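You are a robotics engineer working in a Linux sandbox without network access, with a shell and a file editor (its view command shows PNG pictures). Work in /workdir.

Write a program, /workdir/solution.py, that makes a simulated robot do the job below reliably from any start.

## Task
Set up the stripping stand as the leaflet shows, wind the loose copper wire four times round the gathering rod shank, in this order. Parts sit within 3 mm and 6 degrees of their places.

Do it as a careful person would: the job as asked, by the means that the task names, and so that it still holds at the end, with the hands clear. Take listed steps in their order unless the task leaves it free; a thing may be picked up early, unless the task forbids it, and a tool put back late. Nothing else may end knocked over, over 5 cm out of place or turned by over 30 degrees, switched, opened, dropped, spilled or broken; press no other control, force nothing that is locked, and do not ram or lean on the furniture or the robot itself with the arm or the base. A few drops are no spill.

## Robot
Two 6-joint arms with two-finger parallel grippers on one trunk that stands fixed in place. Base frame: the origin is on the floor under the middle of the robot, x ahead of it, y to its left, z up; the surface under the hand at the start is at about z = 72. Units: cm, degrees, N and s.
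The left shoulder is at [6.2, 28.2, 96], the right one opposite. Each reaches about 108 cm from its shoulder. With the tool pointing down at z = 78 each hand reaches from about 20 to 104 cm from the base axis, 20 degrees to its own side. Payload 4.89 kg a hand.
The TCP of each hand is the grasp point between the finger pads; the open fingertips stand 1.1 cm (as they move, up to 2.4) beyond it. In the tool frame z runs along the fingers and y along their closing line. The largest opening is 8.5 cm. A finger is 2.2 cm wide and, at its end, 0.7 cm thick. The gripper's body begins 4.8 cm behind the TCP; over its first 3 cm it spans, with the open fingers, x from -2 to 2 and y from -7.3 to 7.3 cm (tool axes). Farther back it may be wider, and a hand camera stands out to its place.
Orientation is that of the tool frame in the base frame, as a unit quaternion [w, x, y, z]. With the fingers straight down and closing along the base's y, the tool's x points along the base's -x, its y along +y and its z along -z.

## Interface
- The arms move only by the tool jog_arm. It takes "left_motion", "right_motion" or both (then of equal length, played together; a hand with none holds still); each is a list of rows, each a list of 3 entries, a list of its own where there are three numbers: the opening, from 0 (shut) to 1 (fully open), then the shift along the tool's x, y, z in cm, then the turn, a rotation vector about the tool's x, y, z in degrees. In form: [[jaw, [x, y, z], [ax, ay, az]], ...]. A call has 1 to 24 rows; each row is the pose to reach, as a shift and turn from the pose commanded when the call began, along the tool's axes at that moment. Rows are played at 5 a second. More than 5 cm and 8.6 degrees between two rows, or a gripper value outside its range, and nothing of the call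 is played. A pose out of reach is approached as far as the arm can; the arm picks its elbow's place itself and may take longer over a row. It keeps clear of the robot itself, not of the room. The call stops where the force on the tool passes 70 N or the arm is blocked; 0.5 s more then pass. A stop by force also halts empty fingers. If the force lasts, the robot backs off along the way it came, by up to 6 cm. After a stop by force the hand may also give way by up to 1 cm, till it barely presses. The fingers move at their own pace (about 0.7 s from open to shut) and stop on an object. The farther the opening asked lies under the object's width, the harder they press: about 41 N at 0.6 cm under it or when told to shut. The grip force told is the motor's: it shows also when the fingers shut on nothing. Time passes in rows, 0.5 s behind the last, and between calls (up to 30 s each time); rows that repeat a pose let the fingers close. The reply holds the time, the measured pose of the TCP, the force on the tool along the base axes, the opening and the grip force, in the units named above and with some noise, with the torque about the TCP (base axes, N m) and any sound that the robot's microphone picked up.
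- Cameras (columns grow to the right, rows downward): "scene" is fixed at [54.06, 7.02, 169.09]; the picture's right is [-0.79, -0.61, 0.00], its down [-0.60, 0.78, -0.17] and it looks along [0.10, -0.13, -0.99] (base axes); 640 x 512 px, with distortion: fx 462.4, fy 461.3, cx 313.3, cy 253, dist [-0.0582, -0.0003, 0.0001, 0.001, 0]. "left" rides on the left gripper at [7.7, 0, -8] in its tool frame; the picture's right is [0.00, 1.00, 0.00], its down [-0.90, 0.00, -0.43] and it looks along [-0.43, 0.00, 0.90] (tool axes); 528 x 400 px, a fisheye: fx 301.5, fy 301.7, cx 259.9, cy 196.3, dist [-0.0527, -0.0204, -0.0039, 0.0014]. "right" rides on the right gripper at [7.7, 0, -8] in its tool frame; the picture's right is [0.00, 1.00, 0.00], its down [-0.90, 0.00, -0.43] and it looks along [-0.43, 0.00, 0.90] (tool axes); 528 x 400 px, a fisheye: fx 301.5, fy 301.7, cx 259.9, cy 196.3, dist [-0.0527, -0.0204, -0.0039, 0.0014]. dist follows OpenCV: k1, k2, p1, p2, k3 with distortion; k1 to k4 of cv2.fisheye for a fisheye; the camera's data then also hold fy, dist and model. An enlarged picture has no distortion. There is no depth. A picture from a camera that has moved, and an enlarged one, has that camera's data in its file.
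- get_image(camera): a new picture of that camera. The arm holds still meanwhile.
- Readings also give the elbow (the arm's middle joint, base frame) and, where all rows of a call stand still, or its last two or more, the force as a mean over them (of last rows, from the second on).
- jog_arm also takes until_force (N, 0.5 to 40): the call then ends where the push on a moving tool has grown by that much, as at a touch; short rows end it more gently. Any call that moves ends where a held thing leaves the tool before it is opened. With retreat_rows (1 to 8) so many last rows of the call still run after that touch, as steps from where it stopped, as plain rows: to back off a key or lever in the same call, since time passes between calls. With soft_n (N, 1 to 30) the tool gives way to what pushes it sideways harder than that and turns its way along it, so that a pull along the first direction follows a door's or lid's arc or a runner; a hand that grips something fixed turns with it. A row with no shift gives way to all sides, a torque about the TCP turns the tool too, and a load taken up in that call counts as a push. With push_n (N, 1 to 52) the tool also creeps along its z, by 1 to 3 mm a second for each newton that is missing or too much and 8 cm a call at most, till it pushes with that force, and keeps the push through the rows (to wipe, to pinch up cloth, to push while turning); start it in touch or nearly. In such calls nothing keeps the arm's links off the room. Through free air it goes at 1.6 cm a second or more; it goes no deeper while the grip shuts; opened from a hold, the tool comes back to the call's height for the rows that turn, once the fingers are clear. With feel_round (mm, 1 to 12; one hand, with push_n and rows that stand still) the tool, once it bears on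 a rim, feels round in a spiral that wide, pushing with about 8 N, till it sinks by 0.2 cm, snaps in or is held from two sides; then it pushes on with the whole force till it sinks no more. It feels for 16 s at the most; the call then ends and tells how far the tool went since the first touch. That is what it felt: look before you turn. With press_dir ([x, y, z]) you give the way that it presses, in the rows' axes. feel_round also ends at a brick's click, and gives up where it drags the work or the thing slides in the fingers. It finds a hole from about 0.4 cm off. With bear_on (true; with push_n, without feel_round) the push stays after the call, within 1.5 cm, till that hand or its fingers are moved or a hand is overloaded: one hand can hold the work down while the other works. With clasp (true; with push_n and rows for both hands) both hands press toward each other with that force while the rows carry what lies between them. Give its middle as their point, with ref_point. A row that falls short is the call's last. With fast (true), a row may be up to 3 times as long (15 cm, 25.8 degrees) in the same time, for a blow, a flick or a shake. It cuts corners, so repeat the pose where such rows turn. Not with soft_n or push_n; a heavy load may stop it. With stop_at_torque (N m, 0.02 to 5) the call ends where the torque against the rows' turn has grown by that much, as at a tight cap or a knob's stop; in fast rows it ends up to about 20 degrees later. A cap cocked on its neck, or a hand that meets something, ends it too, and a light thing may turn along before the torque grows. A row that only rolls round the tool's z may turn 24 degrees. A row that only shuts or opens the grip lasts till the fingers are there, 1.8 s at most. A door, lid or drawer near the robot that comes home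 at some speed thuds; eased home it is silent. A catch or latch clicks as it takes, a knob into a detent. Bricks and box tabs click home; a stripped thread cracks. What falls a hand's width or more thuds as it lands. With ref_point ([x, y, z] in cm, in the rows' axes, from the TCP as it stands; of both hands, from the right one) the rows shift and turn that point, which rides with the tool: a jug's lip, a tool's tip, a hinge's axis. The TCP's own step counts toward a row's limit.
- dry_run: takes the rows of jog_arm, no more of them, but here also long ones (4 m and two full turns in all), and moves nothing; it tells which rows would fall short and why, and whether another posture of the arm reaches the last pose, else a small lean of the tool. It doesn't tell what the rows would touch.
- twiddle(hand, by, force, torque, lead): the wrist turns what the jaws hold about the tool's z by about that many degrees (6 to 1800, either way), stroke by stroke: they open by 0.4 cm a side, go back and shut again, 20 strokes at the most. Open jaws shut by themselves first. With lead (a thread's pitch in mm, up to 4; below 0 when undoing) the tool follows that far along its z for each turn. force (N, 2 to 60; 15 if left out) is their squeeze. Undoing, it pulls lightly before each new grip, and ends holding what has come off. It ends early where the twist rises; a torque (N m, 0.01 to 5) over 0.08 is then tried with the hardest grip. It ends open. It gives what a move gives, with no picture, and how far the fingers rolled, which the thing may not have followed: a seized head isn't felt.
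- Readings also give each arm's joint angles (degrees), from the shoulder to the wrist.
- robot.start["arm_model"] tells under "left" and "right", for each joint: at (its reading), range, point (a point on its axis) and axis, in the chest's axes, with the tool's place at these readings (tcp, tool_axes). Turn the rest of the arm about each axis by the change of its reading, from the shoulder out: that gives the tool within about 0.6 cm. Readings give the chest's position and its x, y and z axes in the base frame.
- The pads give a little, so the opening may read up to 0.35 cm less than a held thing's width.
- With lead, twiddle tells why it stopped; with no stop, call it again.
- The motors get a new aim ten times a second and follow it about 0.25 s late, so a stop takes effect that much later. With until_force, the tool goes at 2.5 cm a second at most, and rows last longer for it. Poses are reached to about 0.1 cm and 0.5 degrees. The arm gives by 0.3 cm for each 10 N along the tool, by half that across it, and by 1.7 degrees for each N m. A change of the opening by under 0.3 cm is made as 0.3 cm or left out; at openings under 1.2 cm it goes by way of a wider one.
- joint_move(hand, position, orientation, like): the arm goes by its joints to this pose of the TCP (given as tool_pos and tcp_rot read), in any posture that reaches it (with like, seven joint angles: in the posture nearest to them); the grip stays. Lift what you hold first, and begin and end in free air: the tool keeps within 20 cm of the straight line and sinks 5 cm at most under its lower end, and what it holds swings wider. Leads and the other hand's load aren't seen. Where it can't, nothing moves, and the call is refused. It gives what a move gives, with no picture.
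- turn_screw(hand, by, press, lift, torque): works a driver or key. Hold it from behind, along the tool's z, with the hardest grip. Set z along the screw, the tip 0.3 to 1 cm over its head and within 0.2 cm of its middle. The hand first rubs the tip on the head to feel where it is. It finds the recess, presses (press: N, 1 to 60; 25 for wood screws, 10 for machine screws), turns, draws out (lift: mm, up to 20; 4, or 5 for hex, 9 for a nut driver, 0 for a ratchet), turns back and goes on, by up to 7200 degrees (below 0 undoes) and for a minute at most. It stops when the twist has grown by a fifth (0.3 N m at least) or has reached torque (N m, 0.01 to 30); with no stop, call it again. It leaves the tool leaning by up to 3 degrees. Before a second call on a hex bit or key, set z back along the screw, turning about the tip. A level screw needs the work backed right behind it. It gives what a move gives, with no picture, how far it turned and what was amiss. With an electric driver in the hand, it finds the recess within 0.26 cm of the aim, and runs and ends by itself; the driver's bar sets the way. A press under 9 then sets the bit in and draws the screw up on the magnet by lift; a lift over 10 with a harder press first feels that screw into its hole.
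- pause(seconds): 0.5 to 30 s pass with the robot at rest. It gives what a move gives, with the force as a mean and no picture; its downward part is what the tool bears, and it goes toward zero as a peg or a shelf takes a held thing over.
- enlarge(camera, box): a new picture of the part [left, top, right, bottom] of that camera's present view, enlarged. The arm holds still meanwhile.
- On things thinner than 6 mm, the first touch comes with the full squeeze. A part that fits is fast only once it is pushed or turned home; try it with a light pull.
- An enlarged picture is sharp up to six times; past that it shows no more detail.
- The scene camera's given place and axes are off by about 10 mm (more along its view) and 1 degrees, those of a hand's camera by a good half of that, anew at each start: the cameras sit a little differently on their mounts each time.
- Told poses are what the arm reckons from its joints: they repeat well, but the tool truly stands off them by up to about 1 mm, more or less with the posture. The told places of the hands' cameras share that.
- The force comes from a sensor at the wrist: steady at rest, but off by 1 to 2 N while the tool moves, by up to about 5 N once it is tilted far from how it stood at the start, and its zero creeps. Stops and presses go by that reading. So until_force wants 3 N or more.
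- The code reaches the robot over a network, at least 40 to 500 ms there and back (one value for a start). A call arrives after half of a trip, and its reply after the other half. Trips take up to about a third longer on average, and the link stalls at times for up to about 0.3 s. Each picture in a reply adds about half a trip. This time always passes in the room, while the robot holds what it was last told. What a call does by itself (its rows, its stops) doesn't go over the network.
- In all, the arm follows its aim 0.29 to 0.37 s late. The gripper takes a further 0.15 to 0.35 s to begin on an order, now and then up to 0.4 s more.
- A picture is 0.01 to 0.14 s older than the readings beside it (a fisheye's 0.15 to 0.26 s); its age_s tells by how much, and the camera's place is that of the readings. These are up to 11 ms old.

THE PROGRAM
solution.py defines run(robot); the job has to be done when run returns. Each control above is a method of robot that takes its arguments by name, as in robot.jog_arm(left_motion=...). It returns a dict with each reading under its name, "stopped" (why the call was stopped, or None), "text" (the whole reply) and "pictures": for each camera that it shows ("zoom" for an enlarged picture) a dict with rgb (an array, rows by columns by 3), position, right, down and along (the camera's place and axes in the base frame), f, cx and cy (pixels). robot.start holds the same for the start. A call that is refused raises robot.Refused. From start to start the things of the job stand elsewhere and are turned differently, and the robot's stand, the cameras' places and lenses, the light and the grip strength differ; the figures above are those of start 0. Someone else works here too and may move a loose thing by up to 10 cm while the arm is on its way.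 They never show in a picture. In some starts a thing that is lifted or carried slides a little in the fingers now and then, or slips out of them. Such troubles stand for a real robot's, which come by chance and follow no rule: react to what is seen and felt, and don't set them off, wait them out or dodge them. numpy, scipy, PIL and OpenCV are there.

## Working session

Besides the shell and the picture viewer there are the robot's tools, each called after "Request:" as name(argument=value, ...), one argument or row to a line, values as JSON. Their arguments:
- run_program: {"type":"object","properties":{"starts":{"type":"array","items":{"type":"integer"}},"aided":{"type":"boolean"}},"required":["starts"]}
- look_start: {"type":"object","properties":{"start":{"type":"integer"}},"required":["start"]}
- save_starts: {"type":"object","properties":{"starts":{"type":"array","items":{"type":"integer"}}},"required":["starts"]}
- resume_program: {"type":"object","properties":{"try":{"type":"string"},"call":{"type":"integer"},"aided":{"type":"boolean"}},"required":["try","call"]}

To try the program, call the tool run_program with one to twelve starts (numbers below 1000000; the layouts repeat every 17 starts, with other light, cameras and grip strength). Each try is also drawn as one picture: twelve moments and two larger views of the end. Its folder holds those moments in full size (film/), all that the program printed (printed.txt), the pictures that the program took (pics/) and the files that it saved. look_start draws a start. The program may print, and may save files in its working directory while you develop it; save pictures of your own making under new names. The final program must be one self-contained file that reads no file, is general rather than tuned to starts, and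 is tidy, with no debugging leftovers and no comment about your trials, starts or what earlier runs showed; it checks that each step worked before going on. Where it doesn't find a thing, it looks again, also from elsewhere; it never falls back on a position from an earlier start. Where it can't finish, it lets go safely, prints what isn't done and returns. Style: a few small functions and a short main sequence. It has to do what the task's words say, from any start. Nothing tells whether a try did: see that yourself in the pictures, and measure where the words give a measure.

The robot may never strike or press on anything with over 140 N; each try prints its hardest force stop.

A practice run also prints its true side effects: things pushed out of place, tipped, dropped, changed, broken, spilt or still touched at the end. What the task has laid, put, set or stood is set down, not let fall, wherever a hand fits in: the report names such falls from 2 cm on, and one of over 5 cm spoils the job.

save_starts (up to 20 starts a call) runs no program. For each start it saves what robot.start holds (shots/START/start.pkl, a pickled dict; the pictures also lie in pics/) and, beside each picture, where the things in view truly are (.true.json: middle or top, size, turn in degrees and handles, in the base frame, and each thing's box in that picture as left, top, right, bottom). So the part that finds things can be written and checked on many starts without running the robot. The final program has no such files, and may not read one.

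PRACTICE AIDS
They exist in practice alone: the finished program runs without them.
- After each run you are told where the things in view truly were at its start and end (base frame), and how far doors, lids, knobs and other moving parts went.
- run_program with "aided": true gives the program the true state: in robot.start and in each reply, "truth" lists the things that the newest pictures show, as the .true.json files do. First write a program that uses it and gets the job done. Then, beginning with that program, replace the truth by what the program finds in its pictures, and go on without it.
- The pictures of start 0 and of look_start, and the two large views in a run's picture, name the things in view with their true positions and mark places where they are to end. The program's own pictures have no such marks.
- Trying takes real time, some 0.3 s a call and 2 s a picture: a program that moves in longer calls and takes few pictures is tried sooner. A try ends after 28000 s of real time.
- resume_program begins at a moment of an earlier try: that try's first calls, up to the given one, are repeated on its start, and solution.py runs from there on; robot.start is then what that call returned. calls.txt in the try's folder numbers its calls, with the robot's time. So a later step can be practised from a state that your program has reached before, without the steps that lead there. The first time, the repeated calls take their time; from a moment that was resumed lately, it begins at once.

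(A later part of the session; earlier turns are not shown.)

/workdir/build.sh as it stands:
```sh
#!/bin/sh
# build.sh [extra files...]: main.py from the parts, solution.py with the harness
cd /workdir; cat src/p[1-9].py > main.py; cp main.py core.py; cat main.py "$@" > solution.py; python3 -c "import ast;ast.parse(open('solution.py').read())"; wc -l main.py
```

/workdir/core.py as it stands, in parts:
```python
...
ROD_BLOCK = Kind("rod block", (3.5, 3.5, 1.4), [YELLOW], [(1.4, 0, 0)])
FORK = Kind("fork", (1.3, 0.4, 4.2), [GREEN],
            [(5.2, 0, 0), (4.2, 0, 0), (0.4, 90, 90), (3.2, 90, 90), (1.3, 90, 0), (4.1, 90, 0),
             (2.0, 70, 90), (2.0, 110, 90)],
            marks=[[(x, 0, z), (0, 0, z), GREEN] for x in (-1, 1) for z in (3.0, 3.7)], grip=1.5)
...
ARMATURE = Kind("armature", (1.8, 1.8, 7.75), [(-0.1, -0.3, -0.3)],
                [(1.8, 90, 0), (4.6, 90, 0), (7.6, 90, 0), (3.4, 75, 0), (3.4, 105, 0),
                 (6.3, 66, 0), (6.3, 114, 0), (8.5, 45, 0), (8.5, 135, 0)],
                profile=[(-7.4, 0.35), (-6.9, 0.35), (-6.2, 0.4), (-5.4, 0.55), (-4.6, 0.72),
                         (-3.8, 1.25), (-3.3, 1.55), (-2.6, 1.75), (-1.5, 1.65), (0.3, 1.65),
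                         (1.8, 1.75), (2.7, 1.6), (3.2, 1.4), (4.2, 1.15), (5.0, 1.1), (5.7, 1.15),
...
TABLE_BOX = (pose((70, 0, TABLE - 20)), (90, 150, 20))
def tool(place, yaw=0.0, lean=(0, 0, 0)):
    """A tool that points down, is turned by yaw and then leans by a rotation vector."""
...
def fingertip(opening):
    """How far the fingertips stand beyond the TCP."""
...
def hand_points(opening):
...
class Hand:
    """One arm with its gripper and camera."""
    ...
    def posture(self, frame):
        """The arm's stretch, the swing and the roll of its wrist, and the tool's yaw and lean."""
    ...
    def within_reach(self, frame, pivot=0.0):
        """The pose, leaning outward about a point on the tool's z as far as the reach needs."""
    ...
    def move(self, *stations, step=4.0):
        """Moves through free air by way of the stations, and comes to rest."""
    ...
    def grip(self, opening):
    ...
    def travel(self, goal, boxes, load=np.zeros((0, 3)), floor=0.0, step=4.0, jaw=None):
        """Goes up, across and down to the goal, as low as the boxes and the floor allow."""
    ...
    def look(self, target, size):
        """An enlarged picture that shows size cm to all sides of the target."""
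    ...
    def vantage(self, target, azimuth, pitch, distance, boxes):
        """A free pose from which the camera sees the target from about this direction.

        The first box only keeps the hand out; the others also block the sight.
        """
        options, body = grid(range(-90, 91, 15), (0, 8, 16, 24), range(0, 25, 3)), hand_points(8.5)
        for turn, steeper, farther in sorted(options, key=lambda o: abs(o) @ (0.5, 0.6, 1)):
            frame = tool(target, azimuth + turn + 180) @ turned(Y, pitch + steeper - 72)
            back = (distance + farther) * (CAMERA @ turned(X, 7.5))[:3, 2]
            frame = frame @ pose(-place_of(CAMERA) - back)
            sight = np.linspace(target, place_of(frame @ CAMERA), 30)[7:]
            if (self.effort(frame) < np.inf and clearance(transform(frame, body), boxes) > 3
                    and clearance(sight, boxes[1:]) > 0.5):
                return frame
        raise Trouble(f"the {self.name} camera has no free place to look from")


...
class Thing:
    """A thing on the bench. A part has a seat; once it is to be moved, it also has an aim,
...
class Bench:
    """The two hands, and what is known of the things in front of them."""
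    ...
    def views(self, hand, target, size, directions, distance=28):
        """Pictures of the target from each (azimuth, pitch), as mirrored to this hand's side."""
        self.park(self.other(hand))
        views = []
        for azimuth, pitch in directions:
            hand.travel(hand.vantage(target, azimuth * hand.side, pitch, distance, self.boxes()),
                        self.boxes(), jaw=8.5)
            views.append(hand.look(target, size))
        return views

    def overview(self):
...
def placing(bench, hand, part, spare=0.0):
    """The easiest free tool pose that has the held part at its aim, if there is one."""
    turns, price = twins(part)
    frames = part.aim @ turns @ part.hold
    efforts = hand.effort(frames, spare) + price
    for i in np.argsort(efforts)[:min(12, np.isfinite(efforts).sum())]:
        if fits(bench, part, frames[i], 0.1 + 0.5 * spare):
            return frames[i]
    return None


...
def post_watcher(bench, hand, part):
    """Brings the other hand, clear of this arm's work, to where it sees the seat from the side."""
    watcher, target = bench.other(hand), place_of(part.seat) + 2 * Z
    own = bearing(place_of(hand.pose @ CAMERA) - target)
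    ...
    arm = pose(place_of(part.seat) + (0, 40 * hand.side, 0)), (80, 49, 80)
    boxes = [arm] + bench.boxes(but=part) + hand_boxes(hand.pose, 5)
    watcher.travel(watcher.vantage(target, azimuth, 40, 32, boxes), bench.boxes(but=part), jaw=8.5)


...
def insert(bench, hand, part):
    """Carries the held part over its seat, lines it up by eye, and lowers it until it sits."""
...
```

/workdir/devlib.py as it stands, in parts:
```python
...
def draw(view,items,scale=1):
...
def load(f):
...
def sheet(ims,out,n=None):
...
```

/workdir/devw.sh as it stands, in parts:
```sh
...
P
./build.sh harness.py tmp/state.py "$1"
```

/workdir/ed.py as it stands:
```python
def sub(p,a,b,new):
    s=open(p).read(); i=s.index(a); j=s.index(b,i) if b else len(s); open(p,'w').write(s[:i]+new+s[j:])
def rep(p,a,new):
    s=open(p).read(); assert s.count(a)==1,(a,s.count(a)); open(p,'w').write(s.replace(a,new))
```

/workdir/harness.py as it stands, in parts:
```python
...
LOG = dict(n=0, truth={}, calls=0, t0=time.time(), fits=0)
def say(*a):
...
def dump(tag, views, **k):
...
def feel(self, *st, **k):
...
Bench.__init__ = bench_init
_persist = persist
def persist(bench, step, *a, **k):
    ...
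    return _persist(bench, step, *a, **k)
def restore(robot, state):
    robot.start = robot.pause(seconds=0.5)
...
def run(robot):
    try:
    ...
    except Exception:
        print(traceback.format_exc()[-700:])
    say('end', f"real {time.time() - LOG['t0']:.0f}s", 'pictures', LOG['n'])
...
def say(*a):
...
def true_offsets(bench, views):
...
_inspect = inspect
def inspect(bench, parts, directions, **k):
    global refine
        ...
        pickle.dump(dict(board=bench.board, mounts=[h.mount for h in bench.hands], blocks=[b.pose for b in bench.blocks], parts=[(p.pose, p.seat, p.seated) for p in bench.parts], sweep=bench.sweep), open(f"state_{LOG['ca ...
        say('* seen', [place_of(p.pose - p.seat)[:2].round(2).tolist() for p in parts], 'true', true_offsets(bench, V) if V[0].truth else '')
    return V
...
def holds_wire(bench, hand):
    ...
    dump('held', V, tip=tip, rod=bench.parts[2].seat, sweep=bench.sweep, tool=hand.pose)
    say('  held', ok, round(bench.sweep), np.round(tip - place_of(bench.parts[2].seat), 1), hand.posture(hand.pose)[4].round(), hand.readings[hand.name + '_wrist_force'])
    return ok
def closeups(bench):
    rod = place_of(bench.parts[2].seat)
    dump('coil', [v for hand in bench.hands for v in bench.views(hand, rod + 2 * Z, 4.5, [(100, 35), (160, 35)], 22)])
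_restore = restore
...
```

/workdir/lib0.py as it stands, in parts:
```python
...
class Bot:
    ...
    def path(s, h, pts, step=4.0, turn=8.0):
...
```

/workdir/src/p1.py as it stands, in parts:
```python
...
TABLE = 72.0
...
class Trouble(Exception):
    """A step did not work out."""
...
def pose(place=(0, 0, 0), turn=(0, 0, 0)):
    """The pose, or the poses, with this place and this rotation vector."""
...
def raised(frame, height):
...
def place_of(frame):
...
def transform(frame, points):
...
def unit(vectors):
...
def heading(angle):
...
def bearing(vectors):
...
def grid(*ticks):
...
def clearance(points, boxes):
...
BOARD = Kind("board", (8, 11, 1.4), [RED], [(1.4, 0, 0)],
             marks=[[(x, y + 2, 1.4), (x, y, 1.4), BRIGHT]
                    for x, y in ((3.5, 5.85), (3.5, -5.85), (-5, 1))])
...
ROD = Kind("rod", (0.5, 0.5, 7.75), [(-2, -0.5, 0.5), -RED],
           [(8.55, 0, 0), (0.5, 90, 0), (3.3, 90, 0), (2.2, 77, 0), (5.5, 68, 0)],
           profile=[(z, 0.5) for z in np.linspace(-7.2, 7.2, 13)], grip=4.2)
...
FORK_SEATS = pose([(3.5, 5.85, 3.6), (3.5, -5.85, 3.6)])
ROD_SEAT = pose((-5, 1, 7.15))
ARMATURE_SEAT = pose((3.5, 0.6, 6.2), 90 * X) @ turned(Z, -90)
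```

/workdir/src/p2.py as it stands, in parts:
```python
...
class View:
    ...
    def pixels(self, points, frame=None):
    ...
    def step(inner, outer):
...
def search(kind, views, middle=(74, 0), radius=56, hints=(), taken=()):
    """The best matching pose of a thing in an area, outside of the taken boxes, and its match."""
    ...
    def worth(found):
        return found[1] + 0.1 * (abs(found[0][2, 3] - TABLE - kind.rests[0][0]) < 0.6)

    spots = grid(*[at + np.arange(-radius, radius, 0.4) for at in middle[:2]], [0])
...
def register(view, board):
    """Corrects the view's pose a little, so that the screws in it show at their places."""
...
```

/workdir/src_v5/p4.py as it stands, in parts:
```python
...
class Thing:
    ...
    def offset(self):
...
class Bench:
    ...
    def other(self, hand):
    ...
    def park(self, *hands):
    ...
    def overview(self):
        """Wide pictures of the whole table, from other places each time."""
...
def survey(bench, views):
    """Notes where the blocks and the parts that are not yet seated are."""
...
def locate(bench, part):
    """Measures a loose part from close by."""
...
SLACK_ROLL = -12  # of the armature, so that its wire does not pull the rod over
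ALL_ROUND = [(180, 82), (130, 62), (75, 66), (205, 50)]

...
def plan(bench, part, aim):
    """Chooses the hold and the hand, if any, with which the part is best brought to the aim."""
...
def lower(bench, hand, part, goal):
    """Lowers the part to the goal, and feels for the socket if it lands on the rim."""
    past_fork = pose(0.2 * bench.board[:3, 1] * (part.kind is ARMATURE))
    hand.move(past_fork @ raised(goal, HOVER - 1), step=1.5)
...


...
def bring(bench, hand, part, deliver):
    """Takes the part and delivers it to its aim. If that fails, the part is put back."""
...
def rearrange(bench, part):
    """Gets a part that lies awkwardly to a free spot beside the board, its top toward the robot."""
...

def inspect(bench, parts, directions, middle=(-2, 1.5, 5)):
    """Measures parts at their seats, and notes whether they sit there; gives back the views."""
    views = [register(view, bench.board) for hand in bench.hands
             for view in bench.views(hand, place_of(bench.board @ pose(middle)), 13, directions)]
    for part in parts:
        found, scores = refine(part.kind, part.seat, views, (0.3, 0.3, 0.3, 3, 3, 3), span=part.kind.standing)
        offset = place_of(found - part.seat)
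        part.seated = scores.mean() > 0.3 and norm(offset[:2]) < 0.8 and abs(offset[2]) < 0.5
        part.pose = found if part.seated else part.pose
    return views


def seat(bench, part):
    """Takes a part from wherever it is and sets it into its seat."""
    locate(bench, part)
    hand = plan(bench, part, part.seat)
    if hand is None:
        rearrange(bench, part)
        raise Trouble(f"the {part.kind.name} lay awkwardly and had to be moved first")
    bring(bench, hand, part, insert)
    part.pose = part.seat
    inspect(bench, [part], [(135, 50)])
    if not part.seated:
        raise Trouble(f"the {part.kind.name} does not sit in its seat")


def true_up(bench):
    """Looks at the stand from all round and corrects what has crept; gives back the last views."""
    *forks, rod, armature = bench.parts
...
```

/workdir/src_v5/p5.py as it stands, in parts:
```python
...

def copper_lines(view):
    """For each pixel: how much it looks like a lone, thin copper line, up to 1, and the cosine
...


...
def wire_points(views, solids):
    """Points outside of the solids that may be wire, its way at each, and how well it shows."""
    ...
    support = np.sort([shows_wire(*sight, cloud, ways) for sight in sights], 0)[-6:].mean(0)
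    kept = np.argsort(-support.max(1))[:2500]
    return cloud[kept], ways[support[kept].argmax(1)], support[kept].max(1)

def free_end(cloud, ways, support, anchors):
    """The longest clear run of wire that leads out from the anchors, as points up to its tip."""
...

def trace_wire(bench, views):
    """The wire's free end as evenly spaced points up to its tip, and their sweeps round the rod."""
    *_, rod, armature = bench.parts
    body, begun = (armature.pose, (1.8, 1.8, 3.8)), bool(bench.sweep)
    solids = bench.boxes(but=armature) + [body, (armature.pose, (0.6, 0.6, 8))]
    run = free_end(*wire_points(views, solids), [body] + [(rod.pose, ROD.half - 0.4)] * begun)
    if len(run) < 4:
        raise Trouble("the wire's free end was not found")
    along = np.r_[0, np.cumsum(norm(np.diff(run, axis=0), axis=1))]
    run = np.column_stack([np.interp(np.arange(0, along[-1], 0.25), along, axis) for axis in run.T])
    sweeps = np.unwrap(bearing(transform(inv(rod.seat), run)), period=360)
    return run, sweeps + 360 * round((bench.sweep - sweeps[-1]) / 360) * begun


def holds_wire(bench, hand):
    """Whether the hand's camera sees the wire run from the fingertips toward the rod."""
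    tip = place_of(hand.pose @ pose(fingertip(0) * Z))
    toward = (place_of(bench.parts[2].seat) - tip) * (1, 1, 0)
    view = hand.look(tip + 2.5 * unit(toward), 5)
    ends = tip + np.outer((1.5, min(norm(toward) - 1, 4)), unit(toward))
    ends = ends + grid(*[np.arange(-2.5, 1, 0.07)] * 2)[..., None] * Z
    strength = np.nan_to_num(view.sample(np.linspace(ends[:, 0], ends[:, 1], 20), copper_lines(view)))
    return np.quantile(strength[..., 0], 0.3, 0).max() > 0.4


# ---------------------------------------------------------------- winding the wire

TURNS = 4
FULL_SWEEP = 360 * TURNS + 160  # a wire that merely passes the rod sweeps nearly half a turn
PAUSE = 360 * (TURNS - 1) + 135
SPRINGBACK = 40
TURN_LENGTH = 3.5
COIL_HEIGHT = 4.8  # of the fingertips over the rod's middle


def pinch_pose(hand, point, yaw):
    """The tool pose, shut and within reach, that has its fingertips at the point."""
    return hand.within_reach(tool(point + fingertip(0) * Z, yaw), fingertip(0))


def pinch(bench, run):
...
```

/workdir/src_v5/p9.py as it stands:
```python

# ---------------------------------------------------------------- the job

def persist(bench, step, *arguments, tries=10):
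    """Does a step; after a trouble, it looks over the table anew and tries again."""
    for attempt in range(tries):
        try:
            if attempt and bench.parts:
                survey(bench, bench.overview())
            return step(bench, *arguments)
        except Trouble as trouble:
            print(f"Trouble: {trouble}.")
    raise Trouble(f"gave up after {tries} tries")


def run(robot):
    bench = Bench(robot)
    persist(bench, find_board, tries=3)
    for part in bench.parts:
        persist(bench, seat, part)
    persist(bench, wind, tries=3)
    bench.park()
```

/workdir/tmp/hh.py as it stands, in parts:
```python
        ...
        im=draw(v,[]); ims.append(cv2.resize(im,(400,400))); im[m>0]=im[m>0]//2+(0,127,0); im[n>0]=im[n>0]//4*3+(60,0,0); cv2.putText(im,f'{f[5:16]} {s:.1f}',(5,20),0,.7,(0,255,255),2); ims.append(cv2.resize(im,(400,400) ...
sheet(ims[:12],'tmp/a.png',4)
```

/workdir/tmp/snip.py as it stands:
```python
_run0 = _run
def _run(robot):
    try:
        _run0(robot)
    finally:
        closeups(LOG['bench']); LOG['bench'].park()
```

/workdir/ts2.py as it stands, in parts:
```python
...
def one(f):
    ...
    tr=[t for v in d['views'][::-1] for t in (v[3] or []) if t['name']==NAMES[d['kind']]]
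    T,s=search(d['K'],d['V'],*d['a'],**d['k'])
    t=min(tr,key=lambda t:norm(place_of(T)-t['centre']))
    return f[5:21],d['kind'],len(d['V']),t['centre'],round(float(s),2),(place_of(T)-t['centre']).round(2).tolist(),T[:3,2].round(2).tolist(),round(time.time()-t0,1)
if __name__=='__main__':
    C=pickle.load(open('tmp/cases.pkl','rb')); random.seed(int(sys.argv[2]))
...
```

```bash
cd /workdir && python3 - <<'P'
from ed import *
rep('ts2.py',"    T,s=search(d['K'],d['V'],*d['a'],**d['k'])","""    ok=lambda tk:[b for b in tk if len(b)==2]
    a=list(d['a']); k=dict(d['k'])
    if len(a)>3: a[3]=ok(a[3])
    if 'taken' in k: k['taken']=ok(k['taken'])
    T,s=search(d['K'],d['V'],*a,**k)""")
P
time OMP_NUM_THREADS=1 OPENBLAS_NUM_THREADS=1 python3 ts2.py 60 0
```

```text
018_start17/f040 armature 4 [77.4, -4.8, 79.6] 0.6 [0.0, -0.06, 0.06] [0.0, -1.0, -0.01] 5.3
018_start17/f041 armature 2 [77.4, -4.8, 79.6] 0.67 [-0.03, 0.03, 0.22] [-0.02, -1.0, 0.02] 2.9
018_start21/f031 rod 4 [93.1, 23.5, 80.5] 0.49 [0.63, -0.11, 0.05] [0.0, 0.0, 1.0] 2.8
018_start21/f033 rod 2 [93.1, 23.5, 80.5] 0.35 [-16.99, -27.61, -7.96] [-0.01, -1.0, 0.0] 1.4
019_start46/f055 fork 4 [73.4, -13.4, 73.3] 0.49 [-0.1, 0.75, 1.25] [0.99, 0.11, 0.03] 3.1
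020_start46/f002 fork 2 [76.3, -21.6, 72.4] 0.36 [-1.93, 1.23, 2.44] [1.0, 0.08, -0.03] 1.4
031_start34/f024 armature 4 [77.4, -1.9, 80.7] 0.6 [-0.23, 0.02, 0.03] [0.01, -0.69, -0.73] 6.1
031_start34/f025 armature 2 [77.4, -1.9, 80.7] 0.52 [-0.05, 0.16, -0.28] [0.02, -0.67, -0.74] 2.8
031_start34/f027 armature 4 [77.4, -1.9, 80.7] 0.62 [-0.25, -0.04, 0.15] [0.03, -0.68, -0.73] 5.7
031_start34/f028 armature 2 [77.4, -1.9, 80.7] 0.53 [-0.11, 0.28, -0.27] [0.01, -0.66, -0.75] 2.7
031_start38/f017 rod 4 [80.0, 9.7, 75.3] 0.61 [0.08, -0.2, 0.01] [0.37, 0.93, -0.01] 3.1
031_start38/f019 rod 2 [80.0, 9.7, 75.3] 0.51 [-2.71, -2.63, 2.63] [-0.56, -0.72, 0.41] 1.4
031_start38/f020 rod 4 [80.0, 9.7, 75.3] 0.61 [0.1, -0.13, -0.06] [-0.37, -0.93, 0.03] 3.0
031_start38/f022 rod 2 [80.0, 9.7, 75.3] 0.57 [-0.06, -0.11, 0.06] [0.39, 0.92, -0.03] 1.3
031_start38/f023 rod 4 [80.0, 9.7, 75.3] 0.6 [0.03, -0.15, -0.04] [0.37, 0.93, -0.02] 3.1
031_start38/f029 rod 4 [80.0, 9.7, 75.3] 0.6 [0.03, -0.17, -0.01] [-0.37, -0.93, 0.02] 3.2
031_start38/f031 rod 2 [80.0, 9.7, 75.3] 0.22 [-4.6, -11.81, 5.26] [0.0, -0.0, 1.0] 1.4
031_start46/f010 fork 4 [69.7, -20.3, 72.4] 0.63 [-0.36, 0.15, 0.48] [0.38, -0.91, -0.13] 3.1
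fork 2 12 score 0.51 0.86 err [0.17 0.33 0.02] t 1.5
fork 4 11 score 0.54 0.73 err [0.19 0.25 0.  ] t 3.6
rod 2 4 score 0.67 0.69 err [0.04 0.02 0.05] t 1.5
rod 4 8 score 0.54 0.72 err [0.22 0.21 0.05] t 3.4
armature 2 12 score 0.73 0.78 err [0.08 0.09 0.14] t 3.3
armature 4 13 score 0.72 0.77 err [0.2  0.12 0.14] t 6.9
real	2m36.535s
user	4m38.052s
sys	0m16.294s
```

```bash
cd /workdir && python3 - <<'P'
from ed import *
rep('src/p2.py','''        return found[1] + 0.1 * (abs(found[0][2, 3] - TABLE - kind.rests[0][0]) < 0.6)
''','''        frame, score = found
        return score + 0.1 * (abs(frame[2, 3] - TABLE - kind.rests[0][0]) < 0.6) + 0.04 * (abs(frame[2, 2]) < 0.07)
''')
rep('src/p1.py','pose((3.5, 0.6, 6.2), 90 * X)','pose((3.5, 0.52, 6.2), 90 * X)')
rep('src/p4.py','pose(0.2 * bench.board[:3, 1]','pose(0.28 * bench.board[:3, 1]')
rep('src/p4.py','''and norm(offset[:2]) < 0.8 and abs(offset[2]) < 0.5
        part.pose = found if part.seated else part.pose''','''and norm(offset[:2]) < 0.8 and offset[2] < 0.5
        part.pose = raised(found, -offset[2]) if part.seated else part.pose''')
rep('src/p4.py','''def inspect(bench, parts, directions, middle=(-2, 1.5, 5)):
    """Measures parts at their seats, and notes whether they sit there; gives back the views."""
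    views = [register(view, bench.board) for hand in bench.hands
             for view in bench.views(hand, place_of(bench.board @ pose(middle)), 13, directions)]
''','''def close_views(bench, directions, middle):
    return [register(view, bench.board) for hand in bench.hands
            for view in bench.views(hand, middle, 13, directions)]


def inspect(bench, parts, directions):
    """Measures parts at their seats, and notes whether they sit there; gives back the views."""
    views = close_views(bench, directions, place_of(bench.board @ STAND_MIDDLE))
''')
rep('src/p4.py','''ALL_ROUND = [''','''STAND_MIDDLE = pose((-2, 1.5, 5))
ALL_ROUND = [''')
sub('src/p5.py','def trace_wire(',None,'''def trace_wire(bench, views):
    """The wire's free end as evenly spaced points up to its tip, and their sweeps round the rod.

    Where it runs to the edge of the views, more are taken.
    """
    *_, rod, armature = bench.parts
    body, begun = (armature.pose, (1.8, 1.8, 3.8)), bool(bench.sweep)
    solids = bench.boxes(but=armature) + [body, (armature.pose, (0.6, 0.6, 8))]
    middles, clouds = [place_of(bench.board @ STAND_MIDDLE)], [wire_points(views, solids)]
    while True:
        run = free_end(*map(np.concatenate, zip(*clouds)), [body] + [(rod.pose, ROD.half - 0.4)] * begun)
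        if len(run) < 4:
            raise Trouble("the wire's free end was not found")
        if norm(run[-1] - middles, axis=1).min() < 11 or len(middles) > 2:
            break
        middles.append(run[-1])
        clouds.append(wire_points(close_views(bench, ALL_ROUND, run[-1]), solids))
    along = np.r_[0, np.cumsum(norm(np.diff(run, axis=0), axis=1))]
    run = np.column_stack([np.interp(np.arange(0, along[-1], STRIDE), along, axis) for axis in run.T])
    sweeps = np.unwrap(bearing(transform(inv(rod.seat), run)), period=360)
    return run, sweeps + 360 * round((bench.sweep - sweeps[-1]) / 360) * begun


def holds_wire(bench, hand):
    """Whether the hand's camera sees a copper line run sideways from the fingertips."""
    tip = place_of(hand.pose @ pose(fingertip(0) * Z))
    view = hand.look(tip + 2.5 * unit((place_of(bench.parts[2].seat) - tip) * (1, 1, 0)), 5)
    strength, level, _ = copper_lines(view).transpose(2, 0, 1)
    marks = (strength > 0.25) & (level > 0) & (view.rgb[..., 0] > 1.4 * view.rgb[..., 2] + 8)
    _, labels, sizes, _ = cv2.connectedComponentsWithStats(cv2.dilate(np.uint8(marks), np.ones((7, 7))))
    scale = view.focal / norm(tip - place_of(view.frame))
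    near = norm(np.argwhere(marks)[:, ::-1] - view.pixels(tip[None]), axis=1) < 2.2 * scale
    return sizes[labels[marks][near], cv2.CC_STAT_WIDTH].max(initial=0) > 2.3 * scale


# ---------------------------------------------------------------- winding the wire

TURNS = 4
FULL_SWEEP = 360 * TURNS + 160  # a wire that merely passes the rod sweeps nearly half a turn
LAST_SWEEP = FULL_SWEEP + 60  # the wire springs back
TURN_LENGTH = 3.3
COIL_HEIGHT = 4.8  # of the fingertips over the rod's middle


def pinch_pose(hand, point, yaw=0.0, lean=(0, 0, 0)):
    """The tool pose, shut and within reach, that has its fingertips at the point."""
    return hand.within_reach(tool(point, yaw, lean) @ pose(-fingertip(0) * Z), fingertip(0))


def pinch(bench, run):
    """Pinches the wire as near to its tip as there is room; tells with which hand and where.

    The fingers slant along the wire, so that it leaves them at their end and cannot ring them.
    """
    options, boxes = [], bench.boxes()
    for i in range(max(len(run) - 6, 2), 1, -2):
        way = unit(run[min(i + 3, len(run) - 1)] - run[max(i - 3, 0)])
        for slant, depth, flip in grid((35, 20, 0), (0.35, 0.05), (0, 180)):
            lean = np.clip(slant - np.degrees(np.arcsin(way[2])), -20, 45) * unit(np.cross(Z, way))
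            for hand in bench.hands:
                frame = pinch_pose(hand, run[i] - depth * Z, bearing(way) + flip, lean)
                effort = hand.effort(frame, 0) - 0.7 * i - 0.25 * slant - 20 * depth
                options.append((effort, hand, frame, i))
    for effort, hand, frame, i in sorted(options, key=lambda option: option[0]):
        body = transform(raised(frame, [0, 2.5, 5]), hand_points(2.0))
        if effort < np.inf and clearance(body, boxes[2:]) > 0.1 and clearance(body, boxes[:2]) > -0.1:
            bench.park(bench.other(hand))
            hand.travel(hand.within_reach(raised(frame, 7)), boxes, jaw=2.0)
            hand.feel(frame, force=6, step=0.5)
            hand.grip(0)
            return hand, i
    raise Trouble("there is no room to pinch the wire")


def round_rod(bench, hand, sweeps, radii):
    """Tool poses that have the fingertips at these sweeps and distances from the rod."""
    points = np.clip(radii, 2.4, 17.5)[:, None] * heading(np.array(sweeps)) + COIL_HEIGHT * Z
    return [pinch_pose(hand, point) for point in transform(bench.parts[2].seat, points)]


def distance_from_rod(bench, hand):
    return norm(place_of(inv(bench.parts[2].seat) @ hand.pose @ pose(fingertip(0) * Z))[:2])


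def draw_off(bench, hand, start, loose):
    """Leads the pinched wire past the rod, and draws off what the turns will take, or what comes.

    loose is how far from the rod it reaches as it is. Tells the sweep and the reach after that.
    """
    taut = np.copysign(max(abs(start), 200), start)
    frames = round_rod(bench, hand, np.linspace(start, taut, 12),
                       np.linspace(max(distance_from_rod(bench, hand), 4), max(loose, 4), 12))
    hand.move(hand.within_reach(raised(hand.pose, frames[0][2, 3] - hand.pose[2, 3])), step=1.5)
    hand.move(*frames, step=2.2)
    needed = max(4 + TURN_LENGTH * (LAST_SWEEP - abs(taut)) / 360, loose)
    short = hand.feel(*round_rod(bench, hand, [taut], [needed]), force=4, step=0.5)
    return taut, needed - short


def lead_round(bench, hand, start, reach):
    """Leads the wire round the rod, ever nearer as it is used up; looks that it is still held."""
    sweeps = np.copysign(np.r_[abs(start), np.arange(abs(start) // 15 * 15 + 15, LAST_SWEEP, 15), LAST_SWEEP], start)
    frames = round_rod(bench, hand, sweeps, reach - TURN_LENGTH * abs(sweeps - start) / 360)
    looks = np.flatnonzero((sweeps % 180 == 90) & (abs(sweeps - start) > 45))
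    for first, last in itertools.pairwise([0, *looks, len(sweeps) - 1]):
        bench.sweep = sweeps[first]
        hand.move(*frames[first:last + 1], step=2.2)
        if last in looks and not holds_wire(bench, hand):
            raise Trouble("the wire is not in the fingers")


def wind(bench):
    """Winds the wire till it is seen to lie round the rod, with all parts true before and after."""
    for _ in range(4):
        run, sweeps = trace_wire(bench, true_up(bench))
        if abs(sweeps[-1]) > FULL_SWEEP - 80:
            return
        hand, i = pinch(bench, run)
        try:
            loose = STRIDE * i - norm(place_of(inv(bench.parts[2].seat) @ pose(run[0]))[:2])
            lead_round(bench, hand, *draw_off(bench, hand, sweeps[i], loose))
        finally:
            hand.grip(3.0)
            hand.move(hand.within_reach(raised(hand.pose, 7)), step=2)
    raise Trouble("the wire did not stay on the rod")
''')
rep('src/p5.py','''def copper_lines(view):''','''STRIDE = 0.25  # between the points of a traced wire


def copper_lines(view):''')
rep('src/p5.py','kept = np.argsort(-support.max(1))[:2500]','kept = np.argsort(-support.max(1))[:1800]')
rep('harness.py',"hand.readings[hand.name + '_wrist_force'])\n    return ok","hand.readings[hand.name + '_wrist_force'])\n    return ok\n_draw_off = draw_off\ndef draw_off(bench, hand, start, loose):\n    r = _draw_off(bench, hand, start, loose); say(f'* drawn start {start:.0f} loose {loose:.1f} ->', np.round(r, 1), hand.readings[hand.name + '_wrist_force']); return r")
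rep('harness.py',"def inspect(bench, parts, directions, **k):","def inspect(bench, parts, directions, **k):")
rep('harness.py',"say('* seen', [place_of(p.pose - p.seat)[:2].round(2).tolist() for p in parts], 'true', true_offsets(bench, V) if V[0].truth else '')","say('* seen', *['%.2f,%.2f' % tuple(place_of(p.pose - p.seat)[:2]) + '!' * (not p.seated) for p in parts], *(['true'] + ['%.2f,%.2f' % tuple(t or (9, 9)) for t in true_offsets(bench, V)[2:]] if V[0].truth else []))")
rep('harness.py',"print(traceback.format_exc()[-700:])","print(traceback.format_exc()[-300:])")
P
./build.sh harness.py tmp/snip.py; sed -i 's/\[::2\]//' tw.py; OMP_NUM_THREADS=1 python3 tw.py 'runs/031_start[34][4679]/f0[2-4]*wire.pkl' | cut -c1-120
```

```text
1088 main.py
031_start34 1800 4.6s len 0.2 sweep -17 -16 [[4.06, -1.65, 3.1], [4.03, -1.6, 2.96]]
031_start46 1800 4.6s len 18.4 sweep -19 -279 [[0.48, -0.84, 3.59], [-3.93, 8.02, 4.36]]
031_start47 1800 4.8s len 18.5 sweep -20 -280 [[0.48, -0.97, 3.59], [-3.8, 8.0, 4.49]]
031_start47 1800 4.7s len 4.9 sweep -9 -35 [[0.3, 0.19, 5.2], [-4.07, 0.34, 6.95]]
031_start47 1800 4.6s len 5.1 sweep -11 -39 [[0.26, 0.01, 5.13], [-4.25, 0.39, 6.88]]
031_start49 1800 4.6s len 18.5 sweep -7 68 [[0.96, 0.28, 3.24], [-1.69, 9.53, 5.91]]
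031_start49 1800 4.7s len 19.0 sweep -7 -118 [[0.28, 0.21, 3.87], [-10.85, -10.54, 7.57]]
031_start49 1800 4.6s len 10.3 sweep 28 52 [[3.89, 5.75, 8.36], [6.16, 15.27, 6.55]]
```

```bash
cd /workdir && python3 - <<'P'
from ed import *
rep('src/p5.py','''    kept = np.argsort(-support.max(1))[:1800]
''','''    order = np.argsort(-support.max(1))
    kept = order[np.sort(np.unique(cloud[order] // 0.15, axis=0, return_index=True)[1])[:1200]]
''')
P
./build.sh; cat > tw.py <<'P'
from devlib import *
import core, sys, types, multiprocessing as mp
def one(f):
    d=load(f); V=d['V'] if len(d['V'])<=8 else d['V'][::2]; t=time.time()
    b=Bench.__new__(Bench); b.board=d['board']; b.blocks=[Thing(ROD_BLOCK,pose((0,0,0)))]; b.sweep=d.get('sweep',0)
    seats=d.get('seats',d['parts']); b.parts=[Thing(k,p,s) for k,p,s in zip((FORK,FORK,ROD,ARMATURE),d['parts'],seats)]
    more=[]
    def cv(*a): more.append(1); raise Trouble('more')
    core.close_views=cv; fe=core.free_end; R=[]
    core.free_end=lambda *a: R.append(fe(*a)) or R[-1]
    try: run,sw=trace_wire(b,V)
    except Trouble as e: run=R[-1]; sw=[0,0]
    core.free_end=fe
    txt=f'{f[5:21]} {time.time()-t:.1f}s len {norm(np.diff(run,axis=0),axis=1).sum():.1f} sweep {sw[0]:.0f} {sw[-1]:.0f} {transform(inv(seats[2]),run[-1:]).round(1).tolist() if len(run) else None} {"more" if more else ""}'
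    v=V[1]; im=draw(v,[])
    if len(run):
        for u in v.pixels(run)[::3]: cv2.circle(im,tuple(int(x) for x in u),1,(0,255,255),-1)
        cv2.circle(im,tuple(int(x) for x in v.pixels(run)[-1]),5,(0,0,255),1)
    cv2.putText(im,f[5:21],(5,20),0,.7,(0,255,255),2)
    return txt,cv2.resize(im,(400,400),interpolation=cv2.INTER_AREA)
if __name__=='__main__':
    with mp.Pool(2) as p: R=p.map(one,[f for g in sys.argv[1:] for f in sorted(glob.glob(g))])
    for t,_ in R: print(t)
    sheet([im for _,im in R][:16],'tmp/a.png',4)
P
OMP_NUM_THREADS=1 OPENBLAS_NUM_THREADS=1 python3 tw.py 'runs/031_start3*/f*wire.pkl' 'runs/031_start4[0269]/f*wire.pkl' 'runs/026*/*wire.pkl'
```

```text
1089 main.py
031_start34/f039 5.0s len 16.7 sweep 0 0 [[11.4, 3.2, 8.1]] more
031_start35/f025 5.2s len 17.8 sweep -20 -279 [[1.1, 7.0, -2.8]] 
031_start35/f033 5.0s len 8.6 sweep 0 0 [[0.4, -7.5, 5.6]] more
031_start35/f039 5.0s len 4.9 sweep -1468 -1467 [[4.5, -2.3, 5.7]] 
031_start35/f044 4.9s len 4.1 sweep -1571 -1579 [[-2.0, -1.8, 6.1]] 
031_start40/f025 5.2s len 14.7 sweep -31 38 [[7.9, 6.2, -0.7]] 
031_start40/f033 5.1s len 1.4 sweep 705 693 [[4.3, -2.2, -2.0]] 
031_start40/f035 5.0s len 1.9 sweep 707 692 [[4.0, -2.1, -1.7]] 
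031_start42/f027 5.0s len 17.6 sweep -17 -279 [[1.2, 7.1, -2.8]] 
031_start42/f033 4.9s len 9.1 sweep 0 0 [[-8.1, 6.4, 4.8]] more
031_start42/f037 5.0s len 0.0 sweep 0 0 [[7.7, 3.6, -1.5]] 
031_start46/f047 5.0s len 17.5 sweep -19 -278 [[1.0, 7.0, -3.0]] 
031_start46/f054 5.0s len 9.6 sweep 0 0 [[1.1, -7.3, 5.8]] more
031_start46/f057 5.0s len 8.2 sweep 0 0 [[-3.2, 5.0, 6.7]] more
031_start46/f060 5.0s len 5.1 sweep -1582 -1584 [[-2.8, -2.0, 6.1]] 
031_start49/f027 4.9s len 17.8 sweep -7 69 [[3.3, 8.5, -1.4]] 
031_start49/f030 4.8s len 18.6 sweep 0 0 [[-5.9, -11.5, 0.4]] more
031_start49/f034 5.0s len 10.4 sweep 0 0 [[11.2, 14.3, -0.6]] more
026_start17/f031 5.3s len 17.7 sweep -17 -276 [[0.8, 7.0, -2.8]] 
026_start18/f027 5.1s len 15.2 sweep -24 -270 [[-0.0, 5.7, -4.3]] 
026_start19/f027 5.1s len 17.6 sweep -20 -278 [[1.0, 6.8, -2.9]] 
026_start20/f025 4.8s len 15.6 sweep -22 -270 [[-0.0, 5.7, -4.3]] 
026_start22/f025 5.1s len 17.8 sweep -21 -279 [[1.0, 6.8, -2.7]] 
026_start23/f027 5.1s len 16.1 sweep -31 34 [[7.7, 5.2, 0.8]] 
026_start24/f025 5.1s len 17.7 sweep -20 -279 [[1.1, 6.9, -2.8]] 
026_start28/f025 5.2s len 17.6 sweep 0 0 [[9.1, 11.2, -0.9]] more
```

```bash
cd /workdir && cat > tmp/vv.py <<'P'
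import sys; sys.path.insert(0,'.')
from devlib import *
H=[Hand(None,n,{n+'_opening':8.5}) for n in ('left','right')]
bad=0;tot=0
for bx in (68.8,83.8):
  for by in (-10,5):
    B=pose((bx,by,73.4)); boxes=[TABLE_BOX,(B,BOARD.half),(B@ROD_SEAT,ROD.half),(B@ARMATURE_SEAT,ARMATURE.half)]+[(B@s,FORK.half) for s in FORK_SEATS]
    for a in range(0,360,45):
      for z in (73,85):
        t=place_of(B@ROD_SEAT)+16*heading(np.array(float(a))); t[2]=z
        for h in H:
          for az,p in ALL_ROUND:
            tot+=1
            try: h.vantage(t,az*h.side,p,28,boxes)
            except Trouble: bad+=1; print(bx,by,a,z,h.name,az,p,end=' | ')
print(bad,tot)
# leans on the spiral
for bx in (68.8,78.8,83.8):
  for by in (-10,5):
    for h in H:
      B=pose((bx,by,73.4)); out=[]
      for s,r in ((360,16),(720,12.6),(1080,9.3),(1440,6),(1660,4),(270,16.7),(450,15),(180,17.5)):
        f=pinch_pose(h,place_of(B@ROD_SEAT)+r*heading(np.array(float(s)))+4.8*Z)
        out.append(f'{norm(h.posture(f)[4]):.0f}/{clearance(transform(f,hand_points(0)),[(B@ROD_SEAT,ROD.half)]):.1f}')
      print(bx,by,h.name,*out)
P
OMP_NUM_THREADS=1 python3 tmp/vv.py
```

```text
83.8 -10 0 73 left 180 82 | 83.8 -10 0 73 left 130 62 | 83.8 -10 0 73 left 75 66 | 83.8 -10 0 73 right 180 82 | 83.8 -10 0 85 left 180 82 | 83.8 -10 0 85 left 130 62 | 83.8 -10 0 85 left 75 66 | 83.8 -10 0 85 right 180 82 | 83.8 -10 0 85 right 130 62 | 83.8 -10 0 85 right 75 66 | 83.8 -10 45 85 right 180 82 | 83.8 -10 45 85 right 130 62 | 83.8 -10 270 85 left 130 62 | 83.8 -10 270 85 left 75 66 | 83.8 -10 315 73 left 180 82 | 83.8 -10 315 73 left 130 62 | 83.8 -10 315 73 left 75 66 | 83.8 -10 315 85 left 180 82 | 83.8 -10 315 85 left 130 62 | 83.8 -10 315 85 left 75 66 | 83.8 5 0 73 left 180 82 | 83.8 5 0 73 right 180 82 | 83.8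 5 0 73 right 130 62 | 83.8 5 0 73 right 75 66 | 83.8 5 0 85 left 180 82 | 83.8 5 0 85 left 130 62 | 83.8 5 0 85 left 75 66 | 83.8 5 0 85 right 180 82 | 83.8 5 0 85 right 130 62 | 83.8 5 0 85 right 75 66 | 83.8 5 45 73 right 180 82 | 83.8 5 45 73 right 130 62 | 83.8 5 45 73 right 75 66 | 83.8 5 45 85 right 180 82 | 83.8 5 45 85 right 130 62 | 83.8 5 45 85 right 75 66 | 83.8 5 90 85 right 130 62 | 83.8 5 90 85 right 75 66 | 83.8 5 315 85 left 180 82 | 83.8 5 315 85 left 130 62 | 83.8 5 315 85 left 75 66 | 41 512
68.8 -10 left 0/8.7 0/7.1 0/6.9 0/3.9 0/1.4 0/10.4 0/8.7 0/15.2
68.8 -10 right 0/8.7 0/7.1 0/6.9 0/3.9 0/1.4 0/10.4 0/8.7 0/15.2
68.8 5 left 0/8.7 0/7.1 0/6.9 0/3.9 0/1.4 0/10.4 0/8.7 0/15.2
68.8 5 right 0/8.7 0/7.1 0/6.9 0/3.9 0/1.4 0/10.4 0/8.7 0/15.2
78.8 -10 left 18/4.9 12/4.9 6/6.0 0/3.9 0/1.4 13/9.2 0/8.7 0/15.2
78.8 -10 right 1/8.4 0/7.1 0/6.9 0/3.9 0/1.4 0/10.4 0/8.7 0/15.2
78.8 5 left 3/8.0 0/7.1 0/6.9 0/3.9 0/1.4 0/10.4 0/8.7 0/15.2
78.8 5 right 15/5.5 8/5.6 3/6.4 0/3.9 0/1.4 0/10.4 6/8.2 0/15.2
83.8 -10 left 29/2.7 21/3.2 15/4.8 9/3.4 0/1.4 21/8.7 0/8.7 0/15.2
83.8 -10 right 11/6.1 4/6.3 0/6.9 0/3.9 0/1.4 0/10.4 0/8.7 0/15.2
83.8 5 left 13/5.7 6/5.9 0/6.9 0/3.9 0/1.4 1/10.3 0/8.7 0/15.2
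83.8 5 right 25/3.3 18/3.7 11/5.3 5/3.6 0/1.4 0/10.4 14/7.6 0/15.2
```

```bash
cd /workdir && python3 - <<'P'
from ed import *
rep('src/p4.py','''            hand.travel(hand.vantage(target, azimuth * hand.side, pitch, distance, self.boxes()),
                        self.boxes(), jaw=8.5)
            views.append(hand.look(target, size))
        return views
''','''            frame = hand.vantage(target, azimuth * hand.side, pitch, distance, self.boxes())
            if frame is not None:
                hand.travel(frame, self.boxes(), jaw=8.5)
                views.append(hand.look(target, size))
        if not views:
            raise Trouble(f"the {hand.name} camera has no free place to look from")
        return views
''')
rep('src/p3.py','''        raise Trouble(f"the {self.name} camera has no free place to look from")''','''        return None''')
rep('src/p3.py','"""A free pose from which the camera sees the target from about this direction.','"""A free pose, if any, from which the camera sees the target from about this direction.')
rep('src/p4.py','''    watcher.travel(watcher.vantage(target, azimuth, 40, 32, boxes), bench.boxes(but=part), jaw=8.5)
''','''    frame = watcher.vantage(target, azimuth, 40, 32, boxes)
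    if frame is None:
        raise Trouble("the other hand has no free place to watch from")
    watcher.travel(frame, bench.boxes(but=part), jaw=8.5)
''')
rep('src/p5.py','''    options, boxes = [], bench.boxes()
    for i in range(max(len(run) - 6, 2), 1, -2):''','''    options, boxes = [], bench.boxes()
    strain = {hand: 2 * hand.effort(*round_rod(bench, hand, [0], [16]), -9) for hand in bench.hands}
    for i in range(max(len(run) - 6, 2), 1, -2):''')
rep('src/p5.py','effort = hand.effort(frame, 0) - 0.7 * i','effort = hand.effort(frame, 0) + strain[hand] - 0.7 * i')
P
./build.sh harness.py tmp/snip.py; cat > tmp/pp.py <<'P'
import sys; sys.path.insert(0,'.')
from devlib import *
import core
class Done(Exception): pass
for f in sorted(glob.glob('runs/026*/*wire.pkl'))[1::2]+['runs/031_start40/f025_wire.pkl','runs/031_start49/f027_wire.pkl']:
    d=load(f); V=d['V'] if len(d['V'])<=8 else d['V'][::2]
    b=Bench.__new__(Bench); b.board=d['board']; b.blocks=[Thing(ROD_BLOCK,pose((0,0,0)))]; b.sweep=0
    b.hands=[Hand(None,n,{n+'_opening':8.5}) for n in ('left','right')]
    b.parts=[Thing(k,p,s) for k,p,s in zip((FORK,FORK,ROD,ARMATURE),d['parts'],d.get('seats',d['parts']))]
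    core.close_views=lambda *a: V
    run,sw=trace_wire(b,V); b.park=lambda *a:0
    for h in b.hands:
        h.travel=lambda *a,**k:0; h.grip=lambda *a:0; h.feel=lambda fr,h=h,**k: print(f[5:16],h.name,np.round(h.posture(fr)[3]),h.posture(fr)[4].round(),end=' ')
    t=time.time(); h,i=pinch(b,run); print((len(run)-i)/4,'slope',np.degrees(np.arcsin(unit(run[min(i+3,len(run)-1)]-run[i-3])[2])).round(),f'{time.time()-t:.1f}s')
P
OMP_NUM_THREADS=1 python3 tmp/pp.py
```

```text
1096 main.py
026_start18 right 68.0 [-12.   5.   0.] 2.0 slope 22.0 0.2s
026_start20 left 62.0 [-9.  5.  0.] 1.5 slope 25.0 0.2s
026_start23 right 50.0 [-19.   9.   0.] 7.0 slope -4.0 0.4s
026_start28 left -8.0 [ 1.  6. -0.] 1.5 slope 29.0 0.5s
031_start40 right 46.0 [-17.   9.   0.] 5.0 slope -8.0 0.4s
031_start49 left 21.0 [ 3. -8.  0.] 1.5 slope 44.0 0.2s
```

```bash
cd /workdir && python3 - <<'P'
from ed import *
sub('src/p4.py','def seat(bench, part):','def true_up','''def seat(bench, part):
    """Takes a part from wherever it is and sets it into its seat, unless it has fallen into it."""
    locate(bench, part)
    if norm(part.pose[:3, 2:] - part.seat[:3, 2:], axis=0) @ (4, 1) > 0.9:
        hand = plan(bench, part, part.seat)
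        if hand is None:
            rearrange(bench, part)
            raise Trouble(f"the {part.kind.name} lay awkwardly and had to be moved first")
        bring(bench, hand, part, insert)
    part.pose = part.seat
    inspect(bench, [part], [(135, 50)])
    if not part.seated:
        raise Trouble(f"the {part.kind.name} does not sit in its seat")


''')
open('src/p9.py','w').write('''

# ---------------------------------------------------------------- the job

def set_up_and_wind(bench):
    for part in bench.parts:
        if not part.seated:
            seat(bench, part)
    wind(bench)


def persist(bench, step, tries):
    """Does a step; after a trouble, it looks over the table anew and tries again."""
    for attempt in range(tries):
        try:
            if attempt and bench.parts:
                survey(bench, bench.overview())
            return step(bench)
        except Trouble as trouble:
            print(f"Trouble: {trouble}.")
    raise Trouble(f"gave up after {tries} tries")


def run(robot):
    bench = Bench(robot)
    try:
        persist(bench, find_board, 4)
        persist(bench, set_up_and_wind, 20)
        print("The stand is set up and the wire is wound.")
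    except Trouble as trouble:
        undone = [f"the {part.kind.name} is not seated" for part in bench.parts if not part.seated]
        undone = undone if bench.parts else ["the stand is not set up"]
        print(f"Not done, {trouble}: {', '.join(undone + ['the wire is not wound'])}.")
    with contextlib.suppress(Trouble):
        bench.park()
''')
sub('harness.py','_persist = persist','def restore','''def save_state(bench):
    pickle.dump(dict(board=bench.board, mounts=[h.mount for h in bench.hands], blocks=[b.pose for b in bench.blocks], parts=[(p.pose, p.seat, p.seated) for p in bench.parts], sweep=bench.sweep), open(f"state_{LOG['calls']}.pkl", 'wb'))
_seat, _wind, _persist = seat, wind, persist
def seat(bench, part):
    save_state(bench); say('===== seat', part.kind.name); _seat(bench, part)
def wind(bench):
    save_state(bench); say('===== wind'); LOG['winds'] = LOG.get('winds', 0) + 1
    if LOG['winds'] > 2: raise SystemError('dev: enough')
    _wind(bench)
def persist(bench, step, tries): return _persist(bench, step, min(tries, 12))
''')
P
./build.sh harness.py tmp/snip.py
```

```text
1109 main.py
```

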